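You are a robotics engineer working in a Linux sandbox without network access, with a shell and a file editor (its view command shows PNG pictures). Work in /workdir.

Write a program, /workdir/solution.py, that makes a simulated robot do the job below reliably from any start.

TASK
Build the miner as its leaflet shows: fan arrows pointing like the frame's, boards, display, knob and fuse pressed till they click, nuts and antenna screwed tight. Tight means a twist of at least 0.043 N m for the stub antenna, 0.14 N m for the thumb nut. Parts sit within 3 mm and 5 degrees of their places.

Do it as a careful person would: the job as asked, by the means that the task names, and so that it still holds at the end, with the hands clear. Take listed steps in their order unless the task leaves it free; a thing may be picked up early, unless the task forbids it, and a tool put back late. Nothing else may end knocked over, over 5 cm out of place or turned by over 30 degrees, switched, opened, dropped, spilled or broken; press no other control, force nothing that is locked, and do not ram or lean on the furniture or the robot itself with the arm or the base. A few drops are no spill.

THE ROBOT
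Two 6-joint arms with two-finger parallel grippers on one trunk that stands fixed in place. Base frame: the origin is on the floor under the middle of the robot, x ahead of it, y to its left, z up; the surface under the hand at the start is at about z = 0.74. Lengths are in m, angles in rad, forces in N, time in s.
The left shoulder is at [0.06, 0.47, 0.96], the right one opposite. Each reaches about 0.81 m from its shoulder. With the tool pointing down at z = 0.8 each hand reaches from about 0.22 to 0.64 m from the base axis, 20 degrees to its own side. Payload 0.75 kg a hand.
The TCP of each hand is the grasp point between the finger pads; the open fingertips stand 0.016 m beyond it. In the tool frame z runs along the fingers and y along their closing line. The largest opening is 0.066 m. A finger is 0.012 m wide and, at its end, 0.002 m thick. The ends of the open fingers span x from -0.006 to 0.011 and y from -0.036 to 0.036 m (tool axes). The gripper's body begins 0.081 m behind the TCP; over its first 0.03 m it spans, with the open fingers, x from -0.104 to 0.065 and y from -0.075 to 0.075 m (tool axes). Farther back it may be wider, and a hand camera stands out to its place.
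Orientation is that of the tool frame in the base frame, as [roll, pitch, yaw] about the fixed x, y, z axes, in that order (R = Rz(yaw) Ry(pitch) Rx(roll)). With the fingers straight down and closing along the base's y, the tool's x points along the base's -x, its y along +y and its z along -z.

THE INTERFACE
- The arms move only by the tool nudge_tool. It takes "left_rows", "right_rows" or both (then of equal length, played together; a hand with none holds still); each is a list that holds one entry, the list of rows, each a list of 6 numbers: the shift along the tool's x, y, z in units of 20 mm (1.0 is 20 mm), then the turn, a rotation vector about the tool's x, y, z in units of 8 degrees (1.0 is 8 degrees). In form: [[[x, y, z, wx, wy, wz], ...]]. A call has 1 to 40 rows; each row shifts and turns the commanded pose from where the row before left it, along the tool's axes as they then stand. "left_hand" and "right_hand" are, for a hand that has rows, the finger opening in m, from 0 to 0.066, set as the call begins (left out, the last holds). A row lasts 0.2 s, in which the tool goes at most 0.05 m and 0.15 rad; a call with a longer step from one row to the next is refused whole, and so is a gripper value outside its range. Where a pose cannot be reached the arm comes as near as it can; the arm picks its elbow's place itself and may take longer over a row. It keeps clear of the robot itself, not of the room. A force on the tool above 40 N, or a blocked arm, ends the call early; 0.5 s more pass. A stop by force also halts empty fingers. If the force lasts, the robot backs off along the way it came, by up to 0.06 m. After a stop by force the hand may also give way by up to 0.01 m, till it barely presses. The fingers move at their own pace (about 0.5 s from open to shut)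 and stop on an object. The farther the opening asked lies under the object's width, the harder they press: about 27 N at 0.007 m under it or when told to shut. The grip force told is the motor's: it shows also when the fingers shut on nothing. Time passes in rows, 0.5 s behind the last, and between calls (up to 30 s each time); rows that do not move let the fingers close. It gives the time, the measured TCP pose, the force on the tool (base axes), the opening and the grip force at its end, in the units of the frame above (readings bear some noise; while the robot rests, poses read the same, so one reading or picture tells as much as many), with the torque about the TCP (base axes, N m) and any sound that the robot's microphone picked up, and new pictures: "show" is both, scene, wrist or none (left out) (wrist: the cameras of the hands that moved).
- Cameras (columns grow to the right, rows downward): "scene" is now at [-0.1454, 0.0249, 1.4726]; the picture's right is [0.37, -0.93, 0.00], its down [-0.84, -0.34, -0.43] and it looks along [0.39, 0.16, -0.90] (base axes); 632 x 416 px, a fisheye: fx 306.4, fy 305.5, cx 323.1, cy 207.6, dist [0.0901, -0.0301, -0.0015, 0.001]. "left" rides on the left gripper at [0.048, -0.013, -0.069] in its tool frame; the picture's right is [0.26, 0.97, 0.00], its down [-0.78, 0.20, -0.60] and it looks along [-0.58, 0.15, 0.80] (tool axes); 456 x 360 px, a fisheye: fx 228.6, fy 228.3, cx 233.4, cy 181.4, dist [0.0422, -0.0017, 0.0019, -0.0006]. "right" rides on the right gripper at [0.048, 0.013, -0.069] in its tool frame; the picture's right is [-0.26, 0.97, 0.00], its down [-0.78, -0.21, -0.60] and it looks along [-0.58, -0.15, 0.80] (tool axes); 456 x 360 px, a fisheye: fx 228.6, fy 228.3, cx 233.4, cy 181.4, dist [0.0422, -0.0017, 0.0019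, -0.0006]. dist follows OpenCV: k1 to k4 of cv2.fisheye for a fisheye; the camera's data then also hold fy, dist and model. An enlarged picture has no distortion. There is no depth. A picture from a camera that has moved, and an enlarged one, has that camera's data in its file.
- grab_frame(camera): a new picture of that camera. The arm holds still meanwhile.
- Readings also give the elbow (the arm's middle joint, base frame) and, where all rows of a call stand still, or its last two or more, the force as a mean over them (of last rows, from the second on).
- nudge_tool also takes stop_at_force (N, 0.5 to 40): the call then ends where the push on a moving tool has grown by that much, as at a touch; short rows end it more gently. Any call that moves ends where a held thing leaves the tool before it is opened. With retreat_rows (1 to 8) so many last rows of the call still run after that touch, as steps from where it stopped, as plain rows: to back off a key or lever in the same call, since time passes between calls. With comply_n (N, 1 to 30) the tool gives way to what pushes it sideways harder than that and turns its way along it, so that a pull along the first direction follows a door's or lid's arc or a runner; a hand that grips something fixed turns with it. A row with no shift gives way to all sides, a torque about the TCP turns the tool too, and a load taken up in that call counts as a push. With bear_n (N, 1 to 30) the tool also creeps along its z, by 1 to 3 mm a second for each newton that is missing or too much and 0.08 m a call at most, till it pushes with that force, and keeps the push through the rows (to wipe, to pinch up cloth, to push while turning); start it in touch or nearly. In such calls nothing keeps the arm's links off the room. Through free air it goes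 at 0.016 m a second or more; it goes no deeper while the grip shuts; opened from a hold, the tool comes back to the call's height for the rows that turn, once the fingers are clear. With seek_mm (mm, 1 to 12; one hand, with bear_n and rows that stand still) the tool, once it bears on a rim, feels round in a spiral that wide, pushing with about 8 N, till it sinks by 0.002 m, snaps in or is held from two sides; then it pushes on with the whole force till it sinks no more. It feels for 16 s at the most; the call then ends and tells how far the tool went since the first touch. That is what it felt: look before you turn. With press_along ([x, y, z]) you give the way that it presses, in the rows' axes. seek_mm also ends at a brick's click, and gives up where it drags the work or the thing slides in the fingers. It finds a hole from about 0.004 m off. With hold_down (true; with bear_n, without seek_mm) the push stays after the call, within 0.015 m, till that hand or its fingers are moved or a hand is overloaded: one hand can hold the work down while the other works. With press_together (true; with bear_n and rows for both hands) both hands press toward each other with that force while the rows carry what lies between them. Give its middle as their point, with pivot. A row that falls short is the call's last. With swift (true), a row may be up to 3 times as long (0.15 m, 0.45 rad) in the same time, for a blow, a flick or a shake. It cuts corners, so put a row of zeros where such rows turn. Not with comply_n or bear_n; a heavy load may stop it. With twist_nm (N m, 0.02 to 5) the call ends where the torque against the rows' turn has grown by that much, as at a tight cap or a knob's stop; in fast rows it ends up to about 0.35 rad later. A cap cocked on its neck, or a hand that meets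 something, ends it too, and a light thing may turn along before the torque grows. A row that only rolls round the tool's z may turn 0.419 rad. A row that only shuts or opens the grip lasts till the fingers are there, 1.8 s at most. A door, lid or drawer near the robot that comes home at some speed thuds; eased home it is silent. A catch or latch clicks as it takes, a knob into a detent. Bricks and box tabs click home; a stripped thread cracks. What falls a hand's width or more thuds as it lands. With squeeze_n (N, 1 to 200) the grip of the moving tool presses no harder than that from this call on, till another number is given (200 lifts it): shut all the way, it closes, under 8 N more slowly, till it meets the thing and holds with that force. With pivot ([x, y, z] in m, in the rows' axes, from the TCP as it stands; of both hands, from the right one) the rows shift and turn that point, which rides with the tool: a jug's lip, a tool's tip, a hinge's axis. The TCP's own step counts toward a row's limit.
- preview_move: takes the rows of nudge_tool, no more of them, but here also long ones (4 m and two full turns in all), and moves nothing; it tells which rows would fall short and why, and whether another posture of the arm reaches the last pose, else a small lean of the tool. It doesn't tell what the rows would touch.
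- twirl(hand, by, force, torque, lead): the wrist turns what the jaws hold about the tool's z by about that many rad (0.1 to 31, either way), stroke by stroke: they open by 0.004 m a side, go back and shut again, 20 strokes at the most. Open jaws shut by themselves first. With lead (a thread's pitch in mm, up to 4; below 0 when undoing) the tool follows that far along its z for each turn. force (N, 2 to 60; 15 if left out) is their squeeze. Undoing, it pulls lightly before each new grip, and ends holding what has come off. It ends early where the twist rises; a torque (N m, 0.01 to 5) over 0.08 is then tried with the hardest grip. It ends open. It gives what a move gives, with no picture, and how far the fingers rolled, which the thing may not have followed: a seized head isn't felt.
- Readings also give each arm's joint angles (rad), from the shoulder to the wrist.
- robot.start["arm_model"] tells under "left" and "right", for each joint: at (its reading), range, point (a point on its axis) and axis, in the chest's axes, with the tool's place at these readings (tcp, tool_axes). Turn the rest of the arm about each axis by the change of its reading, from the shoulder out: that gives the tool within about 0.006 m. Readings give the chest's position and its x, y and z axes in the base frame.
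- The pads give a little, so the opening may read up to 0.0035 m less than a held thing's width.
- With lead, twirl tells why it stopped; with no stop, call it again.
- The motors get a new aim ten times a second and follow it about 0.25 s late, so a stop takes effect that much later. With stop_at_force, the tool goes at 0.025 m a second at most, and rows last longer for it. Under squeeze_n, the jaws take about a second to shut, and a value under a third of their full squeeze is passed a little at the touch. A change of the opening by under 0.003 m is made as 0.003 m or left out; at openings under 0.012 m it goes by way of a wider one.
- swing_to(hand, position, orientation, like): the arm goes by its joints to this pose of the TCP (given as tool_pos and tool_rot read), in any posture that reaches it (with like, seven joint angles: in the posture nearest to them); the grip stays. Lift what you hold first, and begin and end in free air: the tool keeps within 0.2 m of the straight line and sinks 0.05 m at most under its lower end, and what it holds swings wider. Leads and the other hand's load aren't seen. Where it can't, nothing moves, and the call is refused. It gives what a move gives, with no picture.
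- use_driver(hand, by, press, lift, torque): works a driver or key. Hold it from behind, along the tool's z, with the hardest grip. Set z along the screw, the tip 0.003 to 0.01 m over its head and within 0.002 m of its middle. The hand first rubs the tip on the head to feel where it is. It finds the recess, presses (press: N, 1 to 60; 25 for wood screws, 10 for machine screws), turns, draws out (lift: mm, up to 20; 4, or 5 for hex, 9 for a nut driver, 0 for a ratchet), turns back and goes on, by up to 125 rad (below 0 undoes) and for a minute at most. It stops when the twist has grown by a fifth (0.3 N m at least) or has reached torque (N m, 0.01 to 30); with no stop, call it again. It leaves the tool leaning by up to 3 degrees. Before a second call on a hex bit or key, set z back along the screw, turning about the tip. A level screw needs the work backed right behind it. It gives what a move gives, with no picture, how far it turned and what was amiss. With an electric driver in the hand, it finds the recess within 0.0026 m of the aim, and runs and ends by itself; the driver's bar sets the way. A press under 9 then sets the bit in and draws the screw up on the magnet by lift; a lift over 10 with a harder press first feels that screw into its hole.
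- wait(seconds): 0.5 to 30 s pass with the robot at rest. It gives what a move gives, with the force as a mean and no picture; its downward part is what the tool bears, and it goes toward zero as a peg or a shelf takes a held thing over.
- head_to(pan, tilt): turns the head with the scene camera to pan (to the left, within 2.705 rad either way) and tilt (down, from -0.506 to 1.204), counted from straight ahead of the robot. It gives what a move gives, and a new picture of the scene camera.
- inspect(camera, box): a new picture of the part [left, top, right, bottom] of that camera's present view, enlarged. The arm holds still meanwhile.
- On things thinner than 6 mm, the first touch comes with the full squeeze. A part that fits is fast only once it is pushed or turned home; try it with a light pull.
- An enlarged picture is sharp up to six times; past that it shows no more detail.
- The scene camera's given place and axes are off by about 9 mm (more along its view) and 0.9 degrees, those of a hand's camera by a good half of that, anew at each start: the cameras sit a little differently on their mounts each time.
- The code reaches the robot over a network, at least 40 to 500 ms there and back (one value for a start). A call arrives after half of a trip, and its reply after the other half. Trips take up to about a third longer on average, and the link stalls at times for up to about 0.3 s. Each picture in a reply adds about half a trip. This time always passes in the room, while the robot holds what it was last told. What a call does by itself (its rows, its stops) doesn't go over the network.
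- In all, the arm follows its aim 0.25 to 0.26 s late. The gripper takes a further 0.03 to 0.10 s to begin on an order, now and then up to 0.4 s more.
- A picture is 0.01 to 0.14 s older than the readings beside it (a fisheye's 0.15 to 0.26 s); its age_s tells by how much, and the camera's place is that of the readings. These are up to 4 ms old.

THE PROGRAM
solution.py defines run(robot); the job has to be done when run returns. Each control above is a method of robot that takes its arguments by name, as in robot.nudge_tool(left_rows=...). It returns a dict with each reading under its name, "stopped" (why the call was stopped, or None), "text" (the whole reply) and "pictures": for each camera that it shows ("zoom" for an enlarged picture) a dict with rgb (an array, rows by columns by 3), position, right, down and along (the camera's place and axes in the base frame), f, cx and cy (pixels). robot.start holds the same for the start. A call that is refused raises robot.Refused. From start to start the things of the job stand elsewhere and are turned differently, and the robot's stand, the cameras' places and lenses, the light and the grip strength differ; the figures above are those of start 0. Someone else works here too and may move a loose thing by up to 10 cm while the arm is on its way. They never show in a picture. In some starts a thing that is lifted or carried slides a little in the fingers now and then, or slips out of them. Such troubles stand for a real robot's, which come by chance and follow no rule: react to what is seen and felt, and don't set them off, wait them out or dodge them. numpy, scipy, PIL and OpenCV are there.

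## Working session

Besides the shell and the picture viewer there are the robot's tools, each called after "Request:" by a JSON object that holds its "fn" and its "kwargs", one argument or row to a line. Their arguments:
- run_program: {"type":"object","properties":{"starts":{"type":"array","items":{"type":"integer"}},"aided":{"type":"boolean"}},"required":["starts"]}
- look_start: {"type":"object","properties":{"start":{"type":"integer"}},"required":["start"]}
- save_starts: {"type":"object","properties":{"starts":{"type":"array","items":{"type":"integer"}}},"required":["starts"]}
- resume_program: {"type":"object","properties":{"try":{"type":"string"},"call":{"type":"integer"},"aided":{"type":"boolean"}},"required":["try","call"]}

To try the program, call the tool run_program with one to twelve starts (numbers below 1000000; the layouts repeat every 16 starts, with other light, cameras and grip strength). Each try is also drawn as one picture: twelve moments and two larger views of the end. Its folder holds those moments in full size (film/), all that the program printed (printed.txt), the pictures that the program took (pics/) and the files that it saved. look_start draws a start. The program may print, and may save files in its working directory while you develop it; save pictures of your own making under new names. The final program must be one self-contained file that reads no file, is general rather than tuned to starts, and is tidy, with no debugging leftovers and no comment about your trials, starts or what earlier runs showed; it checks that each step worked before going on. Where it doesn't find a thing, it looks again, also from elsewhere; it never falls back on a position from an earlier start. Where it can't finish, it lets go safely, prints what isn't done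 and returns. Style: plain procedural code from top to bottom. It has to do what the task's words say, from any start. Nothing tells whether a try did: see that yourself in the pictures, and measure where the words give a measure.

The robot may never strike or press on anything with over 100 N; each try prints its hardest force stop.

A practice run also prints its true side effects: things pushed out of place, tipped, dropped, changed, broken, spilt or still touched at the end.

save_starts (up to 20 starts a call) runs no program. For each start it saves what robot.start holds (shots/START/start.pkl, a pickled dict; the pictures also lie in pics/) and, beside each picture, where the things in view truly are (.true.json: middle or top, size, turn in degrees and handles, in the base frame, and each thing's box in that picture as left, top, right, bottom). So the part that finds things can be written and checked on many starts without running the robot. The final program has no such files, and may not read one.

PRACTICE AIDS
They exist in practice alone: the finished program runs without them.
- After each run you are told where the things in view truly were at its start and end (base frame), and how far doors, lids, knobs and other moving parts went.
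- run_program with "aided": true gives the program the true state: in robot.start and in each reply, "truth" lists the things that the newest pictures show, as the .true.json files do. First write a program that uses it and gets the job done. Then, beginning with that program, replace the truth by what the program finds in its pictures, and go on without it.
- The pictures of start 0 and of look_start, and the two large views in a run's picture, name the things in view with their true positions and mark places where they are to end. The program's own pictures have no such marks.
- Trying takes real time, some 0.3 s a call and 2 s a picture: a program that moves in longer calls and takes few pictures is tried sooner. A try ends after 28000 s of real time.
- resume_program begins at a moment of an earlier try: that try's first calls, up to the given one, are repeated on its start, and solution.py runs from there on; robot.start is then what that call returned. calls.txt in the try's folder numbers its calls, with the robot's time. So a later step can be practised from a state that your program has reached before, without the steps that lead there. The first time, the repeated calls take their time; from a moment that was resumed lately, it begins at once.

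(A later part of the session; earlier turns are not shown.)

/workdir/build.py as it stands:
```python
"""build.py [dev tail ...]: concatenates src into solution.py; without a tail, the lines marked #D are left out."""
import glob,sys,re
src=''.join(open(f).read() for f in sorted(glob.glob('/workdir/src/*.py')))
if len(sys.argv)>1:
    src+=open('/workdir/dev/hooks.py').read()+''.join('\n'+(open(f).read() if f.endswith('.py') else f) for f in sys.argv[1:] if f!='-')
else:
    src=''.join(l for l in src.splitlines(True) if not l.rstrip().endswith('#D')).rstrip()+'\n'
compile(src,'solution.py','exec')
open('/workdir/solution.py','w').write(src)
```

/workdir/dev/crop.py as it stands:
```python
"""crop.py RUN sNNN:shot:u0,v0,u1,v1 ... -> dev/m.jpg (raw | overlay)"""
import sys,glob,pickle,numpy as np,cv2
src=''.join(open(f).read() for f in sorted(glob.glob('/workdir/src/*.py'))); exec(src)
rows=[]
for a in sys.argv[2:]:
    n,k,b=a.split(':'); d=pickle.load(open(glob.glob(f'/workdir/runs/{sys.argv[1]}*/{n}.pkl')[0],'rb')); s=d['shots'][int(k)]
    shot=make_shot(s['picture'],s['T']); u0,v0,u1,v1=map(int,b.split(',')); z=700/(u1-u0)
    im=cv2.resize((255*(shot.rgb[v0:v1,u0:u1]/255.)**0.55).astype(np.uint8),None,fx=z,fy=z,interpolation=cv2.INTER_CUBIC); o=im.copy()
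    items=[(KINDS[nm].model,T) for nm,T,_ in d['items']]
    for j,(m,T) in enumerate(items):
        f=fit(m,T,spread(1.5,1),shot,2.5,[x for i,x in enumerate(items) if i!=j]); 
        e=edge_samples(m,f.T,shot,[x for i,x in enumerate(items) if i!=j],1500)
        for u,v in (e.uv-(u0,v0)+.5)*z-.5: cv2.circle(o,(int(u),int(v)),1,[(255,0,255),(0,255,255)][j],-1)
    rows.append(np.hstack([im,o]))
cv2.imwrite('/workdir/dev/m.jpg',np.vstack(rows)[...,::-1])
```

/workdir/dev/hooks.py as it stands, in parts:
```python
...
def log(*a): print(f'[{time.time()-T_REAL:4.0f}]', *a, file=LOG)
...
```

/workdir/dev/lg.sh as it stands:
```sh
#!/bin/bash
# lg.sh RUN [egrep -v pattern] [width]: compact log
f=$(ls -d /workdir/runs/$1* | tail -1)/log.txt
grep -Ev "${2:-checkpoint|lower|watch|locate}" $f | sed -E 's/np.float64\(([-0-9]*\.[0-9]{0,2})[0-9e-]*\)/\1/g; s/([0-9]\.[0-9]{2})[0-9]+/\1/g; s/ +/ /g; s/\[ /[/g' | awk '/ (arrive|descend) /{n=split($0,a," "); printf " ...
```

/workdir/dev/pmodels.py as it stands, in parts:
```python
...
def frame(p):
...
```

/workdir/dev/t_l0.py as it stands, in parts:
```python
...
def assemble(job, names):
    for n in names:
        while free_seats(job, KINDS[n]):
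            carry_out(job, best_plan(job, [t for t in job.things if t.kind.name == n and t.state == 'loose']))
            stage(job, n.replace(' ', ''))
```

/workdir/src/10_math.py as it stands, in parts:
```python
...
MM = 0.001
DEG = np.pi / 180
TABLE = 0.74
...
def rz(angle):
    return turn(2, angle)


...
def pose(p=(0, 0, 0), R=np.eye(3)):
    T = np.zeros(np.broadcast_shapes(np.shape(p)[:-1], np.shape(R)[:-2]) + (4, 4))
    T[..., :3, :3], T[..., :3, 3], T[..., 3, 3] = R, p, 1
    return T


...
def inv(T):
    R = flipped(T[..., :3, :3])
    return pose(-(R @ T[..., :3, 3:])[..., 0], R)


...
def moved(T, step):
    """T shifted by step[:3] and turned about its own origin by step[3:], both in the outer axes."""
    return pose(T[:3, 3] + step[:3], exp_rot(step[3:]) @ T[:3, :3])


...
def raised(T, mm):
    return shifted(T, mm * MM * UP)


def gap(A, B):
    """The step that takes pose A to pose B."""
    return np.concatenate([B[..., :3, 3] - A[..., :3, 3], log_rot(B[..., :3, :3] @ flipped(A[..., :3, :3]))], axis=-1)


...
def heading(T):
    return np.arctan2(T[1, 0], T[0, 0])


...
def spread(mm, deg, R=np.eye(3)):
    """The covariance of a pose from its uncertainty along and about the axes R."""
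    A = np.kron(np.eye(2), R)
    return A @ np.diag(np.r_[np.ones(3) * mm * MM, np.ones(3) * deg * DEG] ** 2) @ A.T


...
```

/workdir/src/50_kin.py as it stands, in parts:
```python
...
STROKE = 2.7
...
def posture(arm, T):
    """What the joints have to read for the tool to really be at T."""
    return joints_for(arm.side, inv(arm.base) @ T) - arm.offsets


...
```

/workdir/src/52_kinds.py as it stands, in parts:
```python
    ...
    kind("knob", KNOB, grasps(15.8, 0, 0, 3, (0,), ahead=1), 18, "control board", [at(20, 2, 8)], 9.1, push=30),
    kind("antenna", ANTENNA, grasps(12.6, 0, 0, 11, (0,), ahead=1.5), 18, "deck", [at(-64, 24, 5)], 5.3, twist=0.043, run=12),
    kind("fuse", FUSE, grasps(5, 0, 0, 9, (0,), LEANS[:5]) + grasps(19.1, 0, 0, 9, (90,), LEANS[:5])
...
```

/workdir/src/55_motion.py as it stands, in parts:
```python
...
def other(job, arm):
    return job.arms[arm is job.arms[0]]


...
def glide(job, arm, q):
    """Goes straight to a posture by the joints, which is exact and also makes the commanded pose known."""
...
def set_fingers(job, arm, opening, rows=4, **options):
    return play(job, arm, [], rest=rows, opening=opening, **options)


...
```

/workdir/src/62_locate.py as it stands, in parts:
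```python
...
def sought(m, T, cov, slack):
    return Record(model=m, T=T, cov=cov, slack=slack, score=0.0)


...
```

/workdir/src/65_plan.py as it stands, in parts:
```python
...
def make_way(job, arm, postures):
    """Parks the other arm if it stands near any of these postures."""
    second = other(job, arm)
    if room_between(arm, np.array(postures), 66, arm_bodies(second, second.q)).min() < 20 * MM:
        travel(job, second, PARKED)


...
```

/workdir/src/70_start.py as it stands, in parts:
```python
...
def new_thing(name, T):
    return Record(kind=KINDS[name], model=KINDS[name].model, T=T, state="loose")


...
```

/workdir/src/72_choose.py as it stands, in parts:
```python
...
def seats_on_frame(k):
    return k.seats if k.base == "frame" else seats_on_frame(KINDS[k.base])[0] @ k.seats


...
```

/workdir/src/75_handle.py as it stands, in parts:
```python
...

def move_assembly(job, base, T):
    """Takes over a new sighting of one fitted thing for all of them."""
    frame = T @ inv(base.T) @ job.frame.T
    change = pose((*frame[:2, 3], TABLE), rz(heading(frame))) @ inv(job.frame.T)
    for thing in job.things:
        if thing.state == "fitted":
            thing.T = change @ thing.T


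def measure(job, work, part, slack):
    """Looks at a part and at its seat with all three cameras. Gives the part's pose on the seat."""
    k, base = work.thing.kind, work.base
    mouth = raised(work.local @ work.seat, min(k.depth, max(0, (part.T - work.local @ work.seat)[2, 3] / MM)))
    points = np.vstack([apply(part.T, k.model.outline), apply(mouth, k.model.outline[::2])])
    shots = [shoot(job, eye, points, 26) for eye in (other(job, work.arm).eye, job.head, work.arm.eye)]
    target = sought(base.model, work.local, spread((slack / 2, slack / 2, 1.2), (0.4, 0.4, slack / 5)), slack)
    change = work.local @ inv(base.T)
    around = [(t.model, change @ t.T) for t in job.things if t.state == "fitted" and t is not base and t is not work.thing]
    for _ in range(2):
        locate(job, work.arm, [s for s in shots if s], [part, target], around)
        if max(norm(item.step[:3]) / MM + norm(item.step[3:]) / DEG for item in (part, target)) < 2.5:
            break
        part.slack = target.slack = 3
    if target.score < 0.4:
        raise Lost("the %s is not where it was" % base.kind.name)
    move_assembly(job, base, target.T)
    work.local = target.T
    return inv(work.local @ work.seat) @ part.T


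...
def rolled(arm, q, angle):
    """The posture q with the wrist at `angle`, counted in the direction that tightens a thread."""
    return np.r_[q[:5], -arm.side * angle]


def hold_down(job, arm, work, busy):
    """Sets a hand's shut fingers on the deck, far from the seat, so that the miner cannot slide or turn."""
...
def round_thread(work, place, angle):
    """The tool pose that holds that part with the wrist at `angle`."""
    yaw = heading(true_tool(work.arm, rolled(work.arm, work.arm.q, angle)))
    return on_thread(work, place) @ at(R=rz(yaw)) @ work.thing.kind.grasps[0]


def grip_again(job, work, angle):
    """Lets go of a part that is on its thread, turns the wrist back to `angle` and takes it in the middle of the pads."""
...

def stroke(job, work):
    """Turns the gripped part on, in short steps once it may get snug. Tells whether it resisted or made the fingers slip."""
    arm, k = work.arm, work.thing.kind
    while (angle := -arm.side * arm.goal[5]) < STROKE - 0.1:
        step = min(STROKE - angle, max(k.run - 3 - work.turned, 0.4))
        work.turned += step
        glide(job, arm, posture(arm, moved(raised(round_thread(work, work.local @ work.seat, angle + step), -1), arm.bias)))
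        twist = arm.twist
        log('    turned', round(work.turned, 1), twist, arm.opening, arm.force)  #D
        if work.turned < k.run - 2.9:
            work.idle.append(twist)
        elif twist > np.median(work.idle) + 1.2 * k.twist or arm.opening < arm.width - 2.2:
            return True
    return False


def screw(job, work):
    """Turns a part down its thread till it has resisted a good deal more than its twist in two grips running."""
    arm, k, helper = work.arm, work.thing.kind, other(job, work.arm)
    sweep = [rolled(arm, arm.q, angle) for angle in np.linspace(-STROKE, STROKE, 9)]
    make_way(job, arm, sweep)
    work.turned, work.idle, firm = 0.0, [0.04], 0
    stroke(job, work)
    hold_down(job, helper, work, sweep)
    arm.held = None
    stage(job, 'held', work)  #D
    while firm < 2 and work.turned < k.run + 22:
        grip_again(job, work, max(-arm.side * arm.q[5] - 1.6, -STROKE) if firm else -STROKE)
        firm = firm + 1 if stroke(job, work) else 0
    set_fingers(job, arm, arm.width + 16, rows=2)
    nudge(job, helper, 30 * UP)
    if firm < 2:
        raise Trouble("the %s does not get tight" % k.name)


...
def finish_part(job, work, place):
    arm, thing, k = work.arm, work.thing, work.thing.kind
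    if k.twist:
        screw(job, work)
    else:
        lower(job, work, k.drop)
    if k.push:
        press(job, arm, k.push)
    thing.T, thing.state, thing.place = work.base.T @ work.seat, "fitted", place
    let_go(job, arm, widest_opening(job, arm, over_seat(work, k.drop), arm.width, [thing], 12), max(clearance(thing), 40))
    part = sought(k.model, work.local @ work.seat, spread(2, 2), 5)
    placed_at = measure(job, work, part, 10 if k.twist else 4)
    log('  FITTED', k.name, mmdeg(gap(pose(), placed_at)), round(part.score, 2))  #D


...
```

View /workdir/dev/m.jpg

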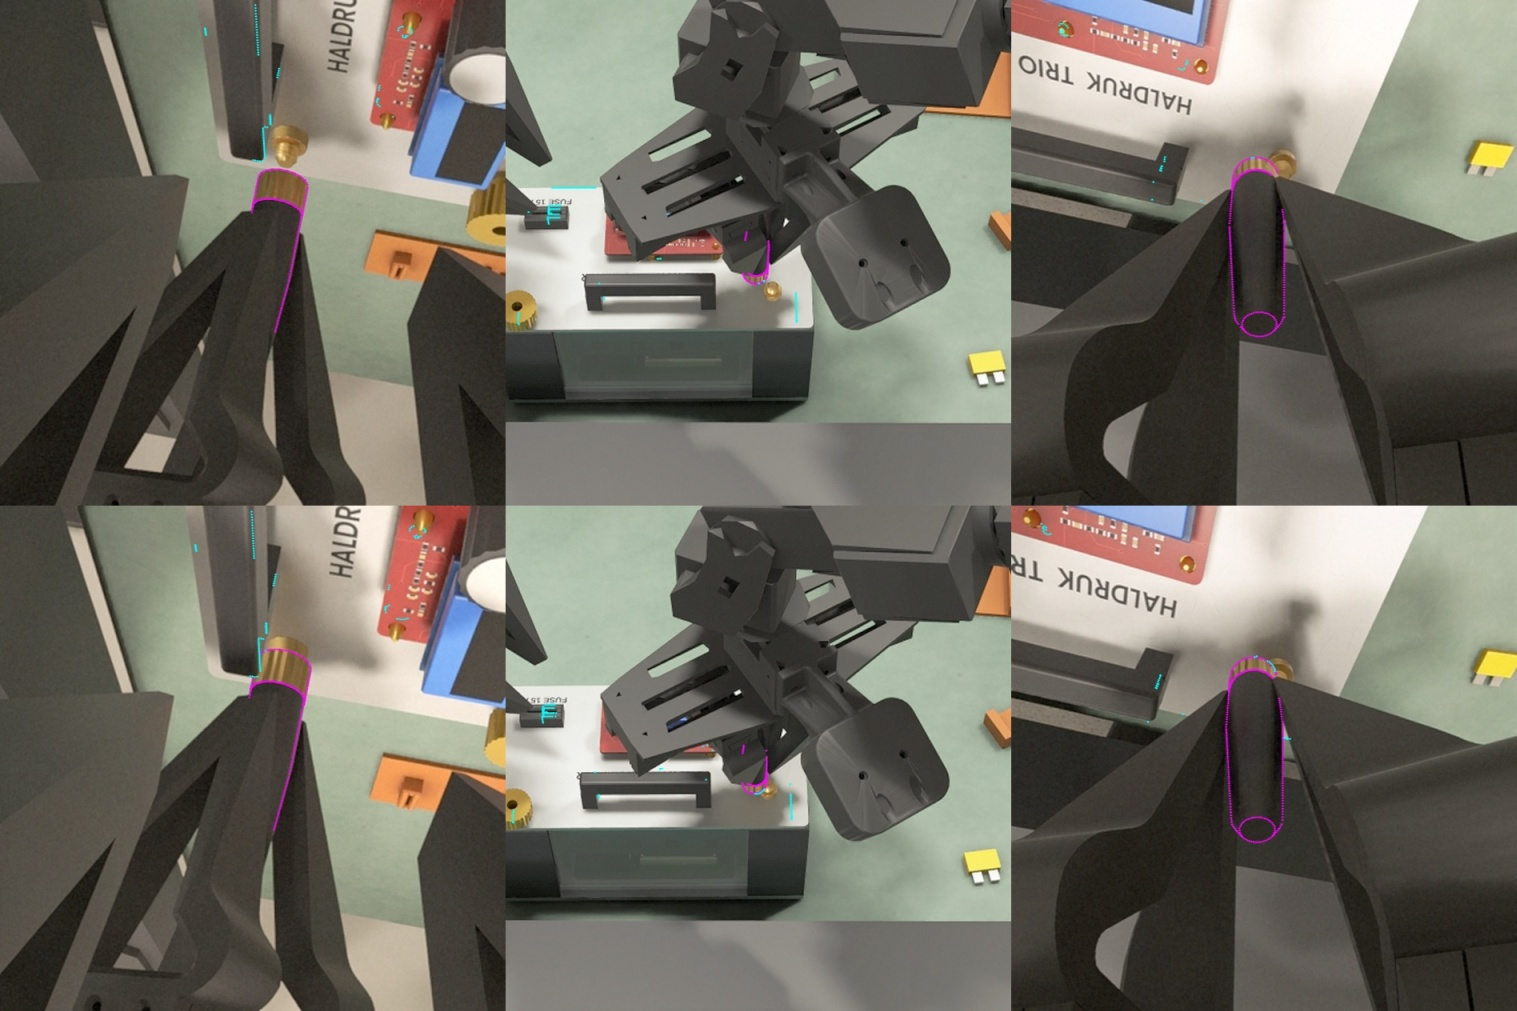

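```bash
cd /workdir; cat > dev/env.py <<'EOF'
import sys,glob,pickle,time,numpy as np,cv2
exec(''.join(l for f in sorted(glob.glob('/workdir/src/*.py')) for l in open(f) if not l.rstrip().endswith('#D')))
np.set_printoptions(precision=2, suppress=True, linewidth=200)
def mmdeg(s): return np.r_[s[:3] / MM, s[3:] / DEG].round(2)
def load(p): return pickle.load(open(glob.glob('/workdir/runs/'+p)[0],'rb'))
EOF
python3 - <<'EOF'
exec(open('/workdir/dev/env.py').read())
d=load('059*/s016.pkl')
for n,T,s in d['items']: print(n,mmdeg(gap(pose(),T)))
for n,T in d['around']: print(n,mmdeg(gap(pose(),T)))
EOF
```

```text
antenna [258.8  -11.7  845.19  -0.13   0.    29.71]
deck [281.28  40.87 825.3   -0.16  -0.11  90.06]
frame [281.65  42.56 740.     0.     0.    89.82]
fan [281.76  85.53 754.     0.     0.    89.82]
fan [281.53  -0.4  754.     0.     0.    89.82]
fan guard [281.79  94.66 754.     0.     0.   179.82]
fan guard [281.51  -9.54 754.     0.     0.    -0.18]
bus bar [281.6   23.19 814.8    0.     0.    -0.18]
bus bar [281.7   61.93 814.8    0.     0.   179.82]
side panel [245.85  42.69 746.2    0.     0.    89.82]
side panel [317.44  42.44 746.2    0.     0.    89.82]
hash board [301.58  42.49 750.5    0.     0.    89.82]
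hash board [281.65  42.56 750.5    0.     0.    89.82]
hash board [261.71  42.63 750.5    0.     0.    89.82]
thumb nut [315.96  -2.75 826.     0.     0.    29.82]
thumb nut [247.33  87.88 826.    -0.    -0.   -90.18]
control board [296.14  38.64 832.     0.     0.    89.82]
antenna [294.36  51.56 840.     0.     0.    89.82]
display [296.12  32.18 835.2    0.     0.    89.82]
```

```bash
cd /workdir; cat > dev/sub.py <<'EOF'
def sub(p,a,b,n=1):
    p='/workdir/src/'+[f for f in __import__('os').listdir('/workdir/src') if f.startswith(p)][0]
    s=open(p).read(); assert s.count(a)>=1,(p,a); assert n==0 or s.count(a)==n,(p,a,s.count(a)); open(p,'w').write(s.replace(a,b))
def cut(p,a,b,new):
    p='/workdir/src/'+[f for f in __import__('os').listdir('/workdir/src') if f.startswith(p)][0]
    s=open(p).read(); i=s.index(a); j=s.index(b,i+1) if b else len(s); open(p,'w').write(s[:i]+new+s[j:])
EOF
python3 - <<'EOF'
exec(open('/workdir/dev/sub.py').read())
cut('75','def move_assembly','def measure(','''def move_assembly(job, T):
    """Takes over a new sighting of the frame for everything that is fitted to it."""
    for thing in job.things:
        if thing.state == "fitted":
            thing.T = pose((*T[:2, 3], TABLE), rz(heading(T))) @ thing.on_frame


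''')
sub('75','move_assembly(job, base, target.T)','move_assembly(job, target.T @ inv(base.on_frame))')
sub('75','''    change = work.local @ inv(base.T)
    around = [(t.model, change @ t.T) for t in job.things if t.state == "fitted" and t is not base and t is not work.thing]
''','''    around = [(t.model, work.local @ inv(base.on_frame) @ t.on_frame) for t in job.things
              if t.state == "fitted" and t is not base and t is not work.thing]
''')
sub('75','''    thing.T, thing.state, thing.place = work.base.T @ work.seat, "fitted", place
''','''    thing.T, thing.on_frame = work.base.T @ work.seat, work.base.on_frame @ work.seat
    thing.state, thing.place = "fitted", place
''')
sub('70','T=T, state="loose")','T=T, state="loose", on_frame=pose())')
EOF
cat >> dev/hooks.py <<'EOF'
_restore = restore
def restore(robot, path):
    job = _restore(robot, path)
    if not hasattr(job.frame, 'on_frame'):
        for t in job.things:
            t.on_frame = pose() if t is job.frame or t.state != 'fitted' else seats_on_frame(t.kind)[t.place]
        move_assembly(job, job.frame.T)
        if job.work: job.work.local = job.work.base.T
    return job
EOF
cat > /tmp/t.py <<'EOF'
@guarded
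def run(robot):
    job = restore(robot, '059*/cp_0883*')
    assemble(job, ['antenna', 'fuse'])
EOF
python3 build.py dev/t_l0.py /tmp/t.py
```

```text
(no output)
```

Request:
{"fn": "resume_program", "kwargs": {
  "try": "059_start0",
  "call": 883
}}

```text
start 0: the program ran to its end; ended at 2216 s after 123 calls; force stops 0; side effects: none; picture: runs/060_start0/film.png
truly, at the start (base frame, m): miner frame middle [0.415, 0.1, 0.786], turned -90.0 degrees; case fan middle [0.554, 0.406, 0.77], turned -65.0 degrees; case fan middle [0.279, 0.442, 0.77], turned -6.0 degrees; fan guard middle [0.402, 0.287, 0.78], turned -96.0 degrees; fan guard middle [0.43, 0.285, 0.78], turned -96.0 degrees; copper bus bar middle [0.508, -0.003, 0.744], turned 111.0 degrees; copper bus bar middle [0.516, 0.052, 0.744], turned -116.0 degrees; side panel middle [0.457, 0.282, 0.784], turned -96.0 degrees; side panel middle [0.485, 0.279, 0.784], turned -96.0 degrees; top deck middle [0.47, -0.131, 0.766], turned -95.0 degrees; hash board middle [0.213, 0.251, 0.78], turned -103.0 degrees; hash board middle [0.248, 0.243, 0.78], turned -103.0 degrees; hash board middle [0.283, 0.235, 0.78], turned -103.0 degrees; thumb nut middle [0.458, -0.375, 0.746], turned -81.0 degrees; thumb nut middle [0.565, -0.134, 0.746], turned 134.0 degrees; control board middle [0.36, -0.132, 0.748], turned 22.0 degrees
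truly, at the end (base frame, m): miner frame middle [0.278, 0.043, 0.786], turned 89.0 degrees; case fan middle [0.28, 0.109, 0.784], turned 89.0 degrees; fan guard middle [0.28, 0.123, 0.789], turned 179.0 degrees; side panel middle [0.239, 0.044, 0.785], turned 88.0 degrees; top deck middle [0.279, 0.043, 0.838], turned 88.0 degrees; hash board middle [0.26, 0.043, 0.786], turned 88.0 degrees; thumb nut middle [0.314, -0.028, 0.833], turned -26.0 degrees; thumb nut middle [0.242, 0.113, 0.833], turned -26.0 degrees; control board middle [0.294, 0.037, 0.842], turned 88.0 degrees; display module middle [0.294, 0.026, 0.842], turned 88.0 degrees; speed knob middle [0.293, 0.057, 0.847], turned -91.0 degrees; fuse middle [0.302, 0.101, 0.839], turned 88.0 degrees; stub antenna middle [0.253, -0.02, 0.858], turned -81.0 degrees; hash board rack middle [0.249, 0.245, 0.753], turned -103.0 degrees; panel rack middle [0.425, 0.288, 0.751], turned -95.0 degrees; control board rest middle [0.355, -0.182, 0.746], turned -63.0 degrees
```

```bash
cd /workdir; dev/lg.sh 060 'lower|watch' 250
```

```text
[51] PLAN antenna right grasp 0 cost 0.1 None
[52] locate 0 [0.37 0.1 1.28 0.05 -0.01 -0.04] r:0.56/526/w1.0
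[52] locate 0 [0.11 -0.03 0.59 0.04 0.08 0.05] r:0.56/526/w1.0
   a 1.2 0.8 0.2 1.3
[55] gripped antenna 11.6 of 12.6 26.9 [-0.62 -1.03 0.42 0.16 -0.02 0.09]
[62] checkpoint 0899_hover call 899
[64] locate 0 [-0.13 -0.15 -0.34 -0.4 -0.24 -0.05] l:0.94/114/w1.0 s:0.74/68/w1.0 r:0.66/183/w1.0
[64] locate 1 [-0.08 0.68 0.63 -0.15 0.06 0.08] l:0.47/600/w1.0 s:0.56/600/w1.0 r:0.55/600/w1.0
[65] grip change [-0.19 -0.06 -0.34 -0.46 -0.01 -0.05] on seat [-0.44 -0.57 16.79 -0.15 -0.22 -0.15]
   a 0.8 0.6 1.1 0.2
[69] poke 0 (0.64, 3.73) [1.9 -1.1 5.7]
[72] locate 0 [0.23 0.13 0.28 0.29 -0.25 -0.04] l:0.84/119/w1.0 s:0.60/64/w1.0 r:0.61/189/w1.0
[72] locate 1 [-0.56 0.09 0.46 0.09 -0.23 0.03] l:0.44/600/w0.9 s:0.57/600/w1.0 r:0.58/518/w1.0
[72] grip change [0.26 -0. 0.29 0.13 -0.36 -0.04] on seat [0.18 0.02 3.76 0.04 0.28 -0.11]
[72] poked 0.18 -1.53
[72] checkpoint 0914_entered call 914
   t 5.3:0.04
[83] checkpoint 0916_held call 916
[85] locate 0 [-0.62 -0.04 1.23 0.05 -0.01 0. ] r:0.76/392/w0.9
[85] nut off home [-1.56 -1.77 2.09]
   t 9.0:0.07 9.4:0.11
[93] locate 0 [-1.48 0.74 1.07 0.02 0.03 -0.01] r:0.79/387/w1.0
[93] nut off home [-0.67 -2.4 1.4 ]
   a 0.3 9.8:0.07 10.2:0.08 10.6:0.06 11.0:0.08 11.4:0.05 11.8:0.05 12.2:0.04
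[104] locate 0 [-0.26 -0.04 1.02 0.04 -0.01 -0.01] r:0.77/397/w1.0
[104] nut off home [-0.58 -1.69 1.02]
   t 12.6:0.01 13.0:0.01 13.4:0.02 13.8:0.07 14.2:0.08 14.6:0.08 15.0:0.06 15.4:0.06 15.8:0.06 16.2:0.12
[119] locate 0 [-1.36 0.41 0.45 0.03 0.06 -0. ] r:0.77/391/w1.0
[119] nut off home [-0.93 -1.18 0.45]
   a 0.8 16.6:0.04 17.0:0.03 17.4:0.07 17.8:0.06 18.2:0.08 18.6:0.09 19.0:0.18
[132] locate 0 [-1.82 -0.74 1.12 0.08 0.17 -0.12] s:0.84/125/w1.0 r:0.74/307/w1.0
[132] locate 1 [0.39 -1.77 0.24 0.07 0.04 -1.98] s:0.60/600/w1.0 r:0.60/491/w1.0
[133] locate 0 [-0.14 -0.06 0.14 -0.03 0.04 -0.13] s:0.85/127/w1.0 r:0.76/307/w1.0
[133] locate 1 [-0.08 -0.03 0.16 0.05 0.03 -0.04] s:0.62/600/w1.0 r:0.62/483/w1.0
[133] FITTED antenna [0.05 0.12 0.97 0.02 0.16 1.77] 0.85
[133] checkpoint 0968_antenna call 968
[134] PLAN fuse right grasp 18 cost 10.4 None
[137] locate 0 [7.17 0.66 -0.25 -0.07 0.08 1.04] r:0.95/367/w1.0
[137] locate 0 [0.03 -0. -0.07 -0.05 0.06 0.04] r:0.95/367/w1.0
   a 1.5 0.5 1.0 0.8 1.9
[140] gripped fuse 18.0 of 19.1 27.0 [-0.06 1.05 -2.23 -0.23 -0.39 -0.07]
[151] checkpoint 0985_hover call 985
[154] locate 0 [-1.18 -0.15 -0.07 -0.41 -0.46 0.3 ] l:0.60/135/w0.7 s:0.00/0/w1.0 r:0.68/251/w0.6
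[154] locate 1 [-0.91 0.19 0.5 -0.06 -0.09 -0.04] l:0.64/573/w0.9 s:0.40/532/w1.0 r:0.75/450/w1.0
[154] grip change [-0.19 1.18 -0.07 -0.47 0.39 0.3 ] on seat [0.41 2.67 17.26 -0.05 0.13 0.6 ]
   a 1.1 0.2
[160] poke 0 (0.44, 5.26) [-2.2 -4.6 11.9]
[162] locate 0 [-0.12 0.2 0.33 -0.27 -1.49 0.02] l:0.60/153/w0.8 s:0.00/0/w1.0 r:0.74/227/w0.6
[162] locate 1 [-0.12 0.25 0.15 -0.04 0. -0.04] l:0.61/530/w1.0 s:0.48/454/w1.0 r:0.70/491/w1.0
[163] grip change [0.2 0.12 0.33 -1.49 0.21 0.02] on seat [0.41 0.06 5.48 -1.79 0.25 -0.04]
[163] poked 0.41 -0.99
[163] checkpoint 0997_entered call 997
[166] press 10 [0. 0. -0.1 0.04 0. 0.05] [-2. -3.4 15. ] False
[167] call 1000 nudge_tool None right hand out of reach, approached as far as the arm can: row 3 (row 3: the arm would meet the robot's body; short by 0.00 m and 0.0 rad) | heard: snap
[167] press 16 [-0.1 -0.38 -5.18 -0.33 0.16 0.12] [-0.1 -3. 16.2] True
[172] locate 0 [0.35 0.02 0.32 -0.29 -2.06 0.34] l:0.53/130/w0.9 s:0.00/0/w1.0 r:0.82/201/w0.8
[172] locate 1 [-0.29 0.03 0.23 0.04 -0.19 -0.01] l:0.60/571/w0.9 s:0.21/563/w1.0 r:0.68/424/w0.9
[172] locate 0 [-0.13 0.07 0.08 0.01 0.02 0.12] l:0.53/179/w0.8 s:0.00/0/w1.0 r:0.84/192/w0.7
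[172] locate 1 [0.05 -0.01 0.06 0.03 -0.08 -0.02] l:0.60/568/w0.9 s:0.21/561/w1.0 r:0.68/423/w0.9
[172] FITTED fuse [0.11 -0.46 -0.07 -1.79 0.29 0.48] 0.84
[172] checkpoint 1006_fuse call 1006
```

```bash
cd /workdir; cat > /tmp/t.py <<'EOF'
@guarded
def run(robot):
    job = restore(robot, '060*/cp_0914*'); work = job.work; arm = work.arm; k = work.thing.kind
    k.run = 17; k.twist = 0.2
    sweep = [rolled(arm, arm.q, angle) for angle in np.linspace(-STROKE, STROKE, 9)]
    make_way(job, arm, sweep)
    work.turned, work.idle = 0.0, [0.04]
    stroke(job, work); log('helper', hold_down(job, other(job, arm), work, sweep)); arm.held = None
    while work.turned < 30:
        grip_again(job, work, -STROKE if work.turned < 14 else 0)
        stroke(job, work)
        set_fingers(job, arm, 28)
        part = sought(k.model, work.local @ work.seat, spread(2, 2), 5)
        log('  AT', work.turned, mmdeg(gap(pose(), measure(job, work, part, 8))), heading(work.local) / DEG)
EOF
python3 build.py dev/t_l0.py /tmp/t.py
```

```text
(no output)
```

Request:
{"fn": "resume_program", "kwargs": {
  "try": "060_start0",
  "call": 914
}}

```text
start 0: the program ran to its end; ended at 2240 s after 123 calls; force stops 0; side effects: none; picture: runs/061_start0/film.png
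truly, at the start (base frame, m): miner frame middle [0.415, 0.1, 0.786], turned -90.0 degrees; case fan middle [0.554, 0.406, 0.77], turned -65.0 degrees; case fan middle [0.279, 0.442, 0.77], turned -6.0 degrees; fan guard middle [0.402, 0.287, 0.78], turned -96.0 degrees; fan guard middle [0.43, 0.285, 0.78], turned -96.0 degrees; copper bus bar middle [0.508, -0.003, 0.744], turned 111.0 degrees; copper bus bar middle [0.516, 0.052, 0.744], turned -116.0 degrees; side panel middle [0.457, 0.282, 0.784], turned -96.0 degrees; side panel middle [0.485, 0.279, 0.784], turned -96.0 degrees; top deck middle [0.47, -0.131, 0.766], turned -95.0 degrees; hash board middle [0.213, 0.251, 0.78], turned -103.0 degrees; hash board middle [0.248, 0.243, 0.78], turned -103.0 degrees; hash board middle [0.283, 0.235, 0.78], turned -103.0 degrees; thumb nut middle [0.458, -0.375, 0.746], turned -81.0 degrees; thumb nut middle [0.565, -0.134, 0.746], turned 134.0 degrees; control board middle [0.36, -0.132, 0.748], turned 22.0 degrees
truly, at the end (base frame, m): miner frame middle [0.276, 0.042, 0.786], turned 87.0 degrees; side panel middle [0.237, 0.044, 0.785], turned 87.0 degrees; top deck middle [0.277, 0.042, 0.838], turned 87.0 degrees; hash board middle [0.258, 0.043, 0.786], turned 86.0 degrees; thumb nut middle [0.31, -0.03, 0.833], turned -27.0 degrees; thumb nut middle [0.242, 0.114, 0.833], turned -28.0 degrees; control board middle [0.292, 0.036, 0.842], turned 87.0 degrees; display module middle [0.292, 0.025, 0.842], turned 87.0 degrees; speed knob middle [0.292, 0.056, 0.847], turned -93.0 degrees; fuse middle [0.254, -0.146, 0.743], turned 98.0 degrees; stub antenna middle [0.249, -0.02, 0.858], turned -83.0 degrees; control board rest middle [0.355, -0.182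, 0.746], turned -63.0 degrees; deck rest middle [0.47, -0.131, 0.746], turned -95.0 degrees; hash board rack middle [0.249, 0.245, 0.753], turned -103.0 degrees; small parts stand middle [0.345, -0.285, 0.746], turned -90.0 degrees; panel rack middle [0.425, 0.288, 0.751], turned -95.0 degrees
```

```bash
cd /workdir; dev/lg.sh 061 'lower|watch|locate' 250
```

```text
   t 5.3:0.05
[28] helper False
[30] nut off home [-1.02 -1.23 2.22]
   a 0.6 10.6:0.07
[40] AT 10.63 [-0.15 -0.13 1.22 0.37 -0.55 2.92] 86.95
[41] nut off home [0.02 0.01 1.49]
   a 0.4 14.0:0.01 14.4:0.01 14.8:0.06 15.2:0.09 15.6:0.07 16.0:0.06
[55] AT 16.0 [-0.02 -0.17 0.46 0.24 -0.41 -0.38] 87.04
[56] nut off home [0.06 -0.07 0.73]
   a 0.7 16.4:0.04 16.8:0.04 17.2:0.06 17.6:0.03 18.0:0.07 18.4:0.06 18.7:0.07
[68] AT 18.68 [-0.03 -0.14 0.16 0.11 -0.34 -0.02] 86.79
[69] nut off home [0.05 -0.02 0.44]
   a 0.4 19.1:0.17 19.5:0.19 19.9:0.15 20.3:0.17 20.7:0.21 21.1:0.23 21.4:0.1
[82] AT 21.36 [-0.02 -0.19 0.06 0.11 -0.37 -0.05] 86.67
[83] nut off home [0.08 -0.05 0.43]
   a 0.4 21.8:0.18 22.2:0.23 22.6:0.15 23.0:0.14 23.4:0.17 23.8:0.09 24.1:0.11
[95] AT 24.05 [-0.03 -0.19 0.06 0.06 -0.34 0.08] 86.45
[96] nut off home [0.12 0.03 0.41]
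   a 0.3 24.5:0.13 24.9:0.23 25.3:0.14 25.7:0.14 26.1:0.19 26.5:0.21 26.7:0.12
[108] AT 26.73 [-0.09 -0.22 0.14 -0.02 -0.25 -0.1 ] 86.37
[109] nut off home [0.12 -0.06 0.41]
   a 0.5 27.1:0.19 27.5:0.17 27.9:0.16 28.3:0.11 28.7:0.16 29.1:0.15 29.4:0.13
[122] AT 29.42 [-0.06 -0.18 0.08 0.08 -0.34 0. ] 86.13
[123] nut off home [0.04 -0.11 0.39]
   a 0.4 29.8:0.18 30.2:0.19 30.6:0.14 31.0:0.13 31.4:0.19 31.8:0.2 32.1:0.16
[136] AT 32.11 [-0.03 -0.17 0.17 0.03 -0.28 -0.03] 85.96
```

```bash
cd /workdir; dev/lg.sh 054 'lower|watch|locate|checkpoint|nut off' 250 | sed -n '1,16p'; python3 - <<'EOF'
exec(open('/workdir/dev/sub.py').read())
cut('75','def stroke(','def screw(','''def stroke(job, work):
    """Turns the gripped part on, in short steps once it may get snug. Tells whether it resisted or made the fingers slip."""
    arm, k = work.arm, work.thing.kind
    twists, needed = [], int(0.2 / k.twist)
    while (angle := -arm.side * arm.goal[5]) < STROKE - 0.1:
        step = min(STROKE - angle, max(k.run - 4 - work.turned, 0.45))
        work.turned += step
        glide(job, arm, posture(arm, moved(raised(round_thread(work, work.local @ work.seat, angle + step), -1), arm.bias)))
        log('    turned', round(work.turned, 1), arm.twist, arm.opening, arm.force)  #D
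        (work.idle if work.turned < k.run - 3.9 else twists).append(arm.twist)
        if len(twists) >= needed and np.mean(twists[-needed:]) > min(np.median(work.idle), 0.08) + 1.2 * k.twist:
            return True
        if arm.opening < arm.width - 2.4:
            return work.turned > k.run - 8
    return False


''')
sub('52','twist=0.043, run=12','twist=0.043, run=18')
sub('75','max(-arm.side * arm.q[5] - 1.6, -STROKE) if firm','max(-arm.side * arm.q[5] - 2.2, -STROKE) if firm')
EOF
```

```text
[3] PLAN thumb nut right grasp 0 cost 0.0 None
   a 0.9 0.7
[9] gripped thumb nut 18.8 of 19.8 26.9 [0.13 -0.61 -0.56 0.12 0.05 0.22]
[18] grip change [-0.13 -0.01 1.29 0.15 -0.51 -0.12] on seat [-1.39 1.15 19.97 0.18 -0.32 -0.21]
   a 0.9 0.1
[20] poke 0 (0.35, 4.39) [0.9 -1. 7.3]
[23] grip change [-0.36 0.47 0.3 0.22 -0.04 -0.12] on seat [-0.56 -0.16 4.48 0.05 0.11 -0.09]
[23] poked 0.58 -1.92
   t 5.4:0.02
[34] hold down [-0.18 -0.68 -0.71] 11.16
   a 0.5 10.8:0.08 0.4 16.2:0.07 0.6 21.6:0.04 27.0:0.06 0.3 32.4:0.08 0.5 33.0:0.03 33.4:0.04 33.8:0.07 34.2:0.08 34.6:0.06 35.0:0.04 35.4:0.02 35.8:0.09 36.2:0.06 36.6:0.07 37.0:0.07 37.4:0.07 37.7:0.08 0.6 38.1:0.07 38.5:0.07 38.9:0.07 39.3:0.21 3
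[190] FITTED thumb nut [-0.28 -0.32 -0.62 0.38 0.01 1.61] 0.81
[192] PLAN thumb nut right grasp 2 cost 5.9 [0.4 0.03]
   a 0.9 1.2 0.6 3.1 0.1
[198] gripped thumb nut 18.8 of 19.8 27.3 [0.09 -0.09 -0.19 -0.15 -0.07 -0.24]
[207] PLAN thumb nut left grasp 0 cost 0.1 None
```

```bash
cd /workdir; cat dev/survey.py; python3 - <<'EOF'
import pickle,numpy as np,cv2
d=[pickle.load(open(f'runs/006_start2/t{i}.pkl','rb')) for i in range(8)]
print({k:(v.shape if k=='rgb' else v) for k,v in d[0].items()})
w=pickle.load(open('runs/006_start2/wide.pkl','rb')); print({k:(v.shape if k=='rgb' else v) for k,v in w.items()})
ims=[x['rgb'] for x in d]
m=np.vstack([np.hstack(ims[:4]),np.hstack(ims[4:])]); cv2.imwrite('dev/m.jpg',cv2.resize(m,None,fx=.78,fy=.78,interpolation=cv2.INTER_AREA)[...,::-1])
EOF
```

```text
import pickle, glob, numpy as np, cv2, sys
exec(open('/workdir/dev/base0.py').read())
allt={}
for s in range(16):
    d=glob.glob(f'/workdir/runs/00[67]_start{s}')[0]
    things=[]
    X,Y=np.meshgrid(np.linspace(0.80,0.15,650),np.linspace(0.65,-0.65,1300),indexing='ij')
    P=np.c_[X.ravel(),Y.ravel(),np.full(X.size,0.745)]
    w=pickle.load(open(d+'/wide.pkl','rb'))['pictures']['scene']
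    uv=proj(w,P).reshape(650,1300,2).astype(np.float32)
    out=cv2.remap(w['rgb'],uv[...,0],uv[...,1],cv2.INTER_LINEAR)
    for i in range(8):
        r=pickle.load(open(d+f'/t{i}.pkl','rb'))
        for t in r['truth']:
            if not any(t['name']==u['name'] and t['centre']==u['centre'] for u in things): things.append(t)
        p=r['pictures']['zoom']; uv=proj(p,P).reshape(650,1300,2).astype(np.float32)
        m=(uv.min(2)>1)&(uv.max(2)<630)
        out[m]=cv2.remap(p['rgb'],uv[...,0],uv[...,1],cv2.INTER_LINEAR)[m]
    cv2.imwrite(f'/workdir/dev/top{s}.png',out[...,::-1])
    allt[s]=things
pickle.dump(allt,open('/workdir/dev/truth.pkl','wb'))
names=sorted({t['name'] for s in allt for t in allt[s]})
for n in names:
    ts=[t for s in allt for t in allt[s] if t['name']==n]
    c=np.array([t['centre'] for t in ts])
    print(n,len(ts),ts[0]['size'],'x',c[:,0].min(),c[:,0].max(),'y',c[:,1].min(),c[:,1].max(),'z',c[:,2].min(),c[:,2].max(),'tilt',sorted({t['tilt'] for t in ts}), {k for t in ts for k in t}-{'name','centre','size','yaw','tilt','foot_top_z','box'})
for s in allt:
    print(s,[(t['name'][:5],t['centre'][:2],t['yaw'],t['tilt']) for t in allt[s] if t['name'] in('miner frame','top deck','control board')])
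{'stopped': None, 'text': '5.01 times; it has an f, cx and cy of its own', '5.01 times; it has an f, cx and cy of its own': '', 'truth': [{'name': 'miner frame', 'centre': [0.406, -0.043, 0.786], 'size': [0.17, 0.09, 0.092], 'yaw': -93.0, 'tilt': 0, 'foot_top_z': [0.74, 0.832]}, {'name': 'case fan', 'centre': [0.476, 0.355, 0.77], 'size': [0.02, 0.06, 0.06], 'yaw': -148.0, 'tilt': 0, 'foot_top_z': [0.74, 0.8]}, {'name': 'case fan', 'centre': [0.592, 0.243, 0.77], 'size': [0.02, 0.06, 0.06], 'yaw': 85.0, 'tilt': 0, 'foot_top_z': [0.74, 0.8]}, {'name': 'fan guard', 'centre': [0.377, 0.18, 0.78], 'size': [0.065, 0.002, 0.069], 'yaw': -77.0, 'tilt': 1, 'foot_top_z': [0.745, 0.814]}, {'name': 'fan guard', 'centre': [0.404, 0.187, 0.78], 'size': [0.065, 0.002, 0.069], 'yaw': -77.0, 'tilt': 1, 'foot_top_z': [0.745, 0.814]}, {'name': 'copper bus bar', 'centre': [0.293, -0.101, 0.744], 'size': [0.012, 0.06, 0.008], 'yaw': 2.0, 'tilt': 0, 'foot_top_z': [0.74, 0.748]}, {'name': 'copper bus bar', 'centre': [0.305, -0.517, 0.744], 'size': [0.012, 0.06, 0.008], 'yaw': -58.0, 'tilt': 0, 'foot_top_z': [0.74, 0.748]}, {'name': 'side panel', 'centre': [0.432, 0.193, 0.784], 'size': [0.12, 0.003, 0.077], 'yaw': -77.0, 'tilt': 1, 'foot_top_z': [0.745, 0.822]}, {'name': 'side panel', 'centre': [0.459, 0.199, 0.784], 'size': [0.12, 0.003, 0.077], 'yaw': -77.0, 'tilt': 1, 'foot_top_z': [0.745, 0.822]}, {'name': 'top deck', 'centre': [0.536, -0.345, 0.761], 'size': [0.17, 0.09, 0.028], 'yaw': 19.0, 'tilt': 5, 'foot_top_z': [0.74, 0.782]}, {'name': 'hash board', 'centre': [0.223, 0.143, 0.78], 'size': [0.103, 0.014, 0.072], 'yaw': -77.0, 'tilt': 3, 'foot_top_z': [0.744, 0.817]}, {'name': 'hash board', 'centre': [0.258, 0.151, 0.78], 'size': [0.103, 0.014, 0.072], 'yaw': -77.0, 'tilt': 3, 'foot_top_z':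 [0.744, 0.817]}, {'name': 'hash board', 'centre': [0.293, 0.159, 0.78], 'size': [0.103, 0.014, 0.072], 'yaw': -77.0, 'tilt': 3, 'foot_top_z': [0.744, 0.817]}, {'name': 'thumb nut', 'centre': [0.387, -0.235, 0.746], 'size': [0.02, 0.02, 0.013], 'yaw': 87.0, 'tilt': 0, 'foot_top_z': [0.74, 0.753]}, {'name': 'thumb nut', 'centre': [0.494, 0.003, 0.746], 'size': [0.02, 0.02, 0.013], 'yaw': -164.0, 'tilt': 0, 'foot_top_z': [0.74, 0.753]}, {'name': 'control board', 'centre': [0.362, -0.254, 0.757], 'size': [0.064, 0.04, 0.017], 'yaw': -178.0, 'tilt': 13, 'foot_top_z': [0.74, 0.774]}], 'pictures': {'zoom': {'position': array([-0.1236, -0.    ,  1.49  ]), 'right': array([-5.e-04, -1.e+00,  0.e+00]), 'down': array([-7.836e-01,  4.000e-04, -6.213e-01]), 'along': array([ 6.213e-01, -3.000e-04, -7.836e-01]), 'f': 1536.0, 'cx': 1034.7, 'cy': 462.3, 'age_s': 0.165, 'rgb': array([[[216, 196, 176],
        [218, 197, 177],
        [217, 195, 175],
        ...,
        [212, 195, 173],
        [208, 191, 170],
        [208, 191, 171]],

       [[215, 196, 174],
        [215, 195, 174],
        [215, 195, 174],
        ...,
        [209, 191, 171],
        [208, 190, 170],
        [209, 192, 171]],

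       [[215, 195, 174],
        [216, 196, 175],
        [217, 197, 175],
        ...,
        [210, 192, 171],
        [208, 191, 170],
        [208, 191, 170]],

       ...,

       [[109, 120,  95],
        [109, 120,  95],
        [109, 122,  96],
        ...,
        [ 98, 109,  87],
        [ 99, 110,  87],
        [ 97, 108,  85]],

       [[111, 122,  97],
        [109, 121,  95],
        [107, 119,  94],
        ...,
        [ 99, 110,  88],
        [100, 111,  89],
        [100, 111,  89]],

       [[111, 122,  97],
        [110, 121,  96],
        [110, 120,  95],
        ...,
        [100, 110,  89],
        [101, 110,  90],
        [103, 115,  93]]], shape=(632, 632, 3), dtype=uint8)}}}
{'stopped': None, 'text': 'clock: 6.0\nleft_tool_pos: [0.2677, 0.5589, 1.0956]\nleft_tool_rot: [-3.125, -0.002, -3.137]\nleft_contact_force: [-0.6, -0.3, -2.0]\nleft_torque: [0.02, -0.02, 0.01]\nleft_opening: 0.066\nleft_finger_force: 0.1\nleft_joint angles: [-0.419, -0.428, 0.0, 1.873, 0.016, 1.705, -0.412]\nleft_elbow: [-0.004, 0.4409, 1.2579]\nright_tool_pos: [0.2681, -0.5597, 1.0945]\nright_tool_rot: [3.119, -0.003, -3.138]\nright_contact_force: [-0.6, 1.7, -1.2]\nright_torque: [0.0, -0.01, -0.04]\nright_opening: 0.066\nright_finger_force: 0.1\nright_joint angles: [-0.424, -0.422, 0.0, 1.873, 0.019, 1.703, -0.426]\nright_elbow: [-0.0031, -0.4421, 1.2582]\nchest position: [0.0002, 0.0, 0.9599]\nchest axes: [[1.0, 0.0, 0.0], [0.0, 1.0, 0.0], [0.0, 0.0, 1.0]]\nhead pan, tilt: [0.0, 0.901]', 'clock': 6.0, 'left_tool_pos': [0.2677, 0.5589, 1.0956], 'left_tool_rot': [-3.125, -0.002, -3.137], 'left_contact_force': [-0.6, -0.3, -2.0], 'left_torque': [0.02, -0.02, 0.01], 'left_opening': 0.066, 'left_finger_force': 0.1, 'left_joint angles': [-0.419, -0.428, 0.0, 1.873, 0.016, 1.705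, -0.412], 'left_elbow': [-0.004, 0.4409, 1.2579], 'right_tool_pos': [0.2681, -0.5597, 1.0945], 'right_tool_rot': [3.119, -0.003, -3.138], 'right_contact_force': [-0.6, 1.7, -1.2], 'right_torque': [0.0, -0.01, -0.04], 'right_opening': 0.066, 'right_finger_force': 0.1, 'right_joint angles': [-0.424, -0.422, 0.0, 1.873, 0.019, 1.703, -0.426], 'right_elbow': [-0.0031, -0.4421, 1.2582], 'chest position': [0.0002, 0.0, 0.9599], 'chest axes': [[1.0, 0.0, 0.0], [0.0, 1.0, 0.0], [0.0, 0.0, 1.0]], 'head pan, tilt': [0.0, 0.901], 'truth': [{'name': 'miner frame', 'centre': [0.406, -0.043, 0.786], 'size': [0.17, 0.09, 0.092], 'yaw': -93.0, 'tilt': 0, 'foot_top_z': [0.74, 0.832]}, {'name': 'case fan', 'centre': [0.476, 0.355, 0.77], 'size': [0.02, 0.06, 0.06], 'yaw': -148.0, 'tilt': 0, 'foot_top_z': [0.74, 0.8]}, {'name': 'case fan', 'centre': [0.592, 0.243, 0.77], 'size': [0.02, 0.06, 0.06], 'yaw': 85.0, 'tilt': 0, 'foot_top_z': [0.74, 0.8]}, {'name': 'fan guard', 'centre': [0.377, 0.18, 0.78], 'size': [0.065, 0.002, 0.069], 'yaw': -77.0, 'tilt': 1, 'foot_top_z': [0.745, 0.814]}, {'name': 'fan guard', 'centre': [0.404, 0.187, 0.78], 'size': [0.065, 0.002, 0.069], 'yaw': -77.0, 'tilt': 1, 'foot_top_z': [0.745, 0.814]}, {'name': 'copper bus bar', 'centre': [0.293, -0.101, 0.744], 'size': [0.012, 0.06, 0.008], 'yaw': 2.0, 'tilt': 0, 'foot_top_z': [0.74, 0.748]}, {'name': 'copper bus bar', 'centre': [0.305, -0.517, 0.744], 'size': [0.012, 0.06, 0.008], 'yaw': -58.0, 'tilt': 0, 'foot_top_z': [0.74, 0.748]}, {'name': 'side panel', 'centre': [0.432, 0.193, 0.784], 'size': [0.12, 0.003, 0.077], 'yaw': -77.0, 'tilt': 1, 'foot_top_z': [0.745, 0.822]}, {'name': 'side panel', 'centre': [0.459, 0.199, 0.784], 'size': [0.12, 0.003, 0.077], 'yaw': -77.0, 'tilt': 1, 'foot_top_z': [0.745, 0.822]},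 {'name': 'top deck', 'centre': [0.536, -0.345, 0.761], 'size': [0.17, 0.09, 0.028], 'yaw': 19.0, 'tilt': 5, 'foot_top_z': [0.74, 0.782]}, {'name': 'hash board', 'centre': [0.223, 0.143, 0.78], 'size': [0.103, 0.014, 0.072], 'yaw': -77.0, 'tilt': 3, 'foot_top_z': [0.744, 0.817]}, {'name': 'hash board', 'centre': [0.258, 0.151, 0.78], 'size': [0.103, 0.014, 0.072], 'yaw': -77.0, 'tilt': 3, 'foot_top_z': [0.744, 0.817]}, {'name': 'hash board', 'centre': [0.293, 0.159, 0.78], 'size': [0.103, 0.014, 0.072], 'yaw': -77.0, 'tilt': 3, 'foot_top_z': [0.744, 0.817]}, {'name': 'thumb nut', 'centre': [0.387, -0.235, 0.746], 'size': [0.02, 0.02, 0.013], 'yaw': 87.0, 'tilt': 0, 'foot_top_z': [0.74, 0.753]}, {'name': 'thumb nut', 'centre': [0.494, 0.003, 0.746], 'size': [0.02, 0.02, 0.013], 'yaw': -164.0, 'tilt': 0, 'foot_top_z': [0.74, 0.753]}, {'name': 'control board', 'centre': [0.362, -0.254, 0.757], 'size': [0.064, 0.04, 0.017], 'yaw': -178.0, 'tilt': 13, 'foot_top_z': [0.74, 0.774]}], 'pictures': {'scene': {'position': array([-0.1236, -0.    ,  1.49  ]), 'right': array([-5.e-04, -1.e+00,  0.e+00]), 'down': array([-7.837e-01,  4.000e-04, -6.212e-01]), 'along': array([ 6.212e-01, -3.000e-04, -7.837e-01]), 'f': 306.4, 'cx': 323.1, 'cy': 207.6, 'fy': 305.5, 'dist': array([ 0.0901, -0.0301, -0.0015,  0.001 ]), 'model': 'fisheye', 'age_s': 0.16, 'rgb': array([[[0, 0, 0],
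        [0, 0, 0],
        [0, 0, 0],
        ...,
        [0, 0, 0],
        [0, 0, 0],
        [0, 0, 0]],

       [[0, 0, 1],
        [0, 1, 1],
        [1, 1, 1],
        ...,
        [0, 0, 0],
        [0, 0, 1],
        [0, 0, 0]],

       [[0, 0, 1],
        [0, 1, 1],
        [1, 1, 1],
        ...,
        [1, 0, 1],
        [1, 0, 1],
        [0, 0, 1]],

       ...,

       [[1, 0, 0],
        [1, 0, 0],
        [1, 0, 1],
        ...,
        [0, 0, 0],
        [0, 0, 0],
        [1, 1, 2]],

       [[0, 0, 0],
        [0, 0, 0],
        [0, 0, 0],
        ...,
        [0, 0, 0],
        [0, 0, 0],
        [1, 0, 1]],

       [[0, 0, 0],
        [0, 1, 1],
        [1, 1, 1],
        ...,
        [0, 0, 0],
        [0, 0, 0],
        [1, 0, 0]]], shape=(416, 632, 3), dtype=uint8)}}}Traceback (most recent call last):
  File "<stdin>", line 5, in <module>
KeyError: 'rgb'
```

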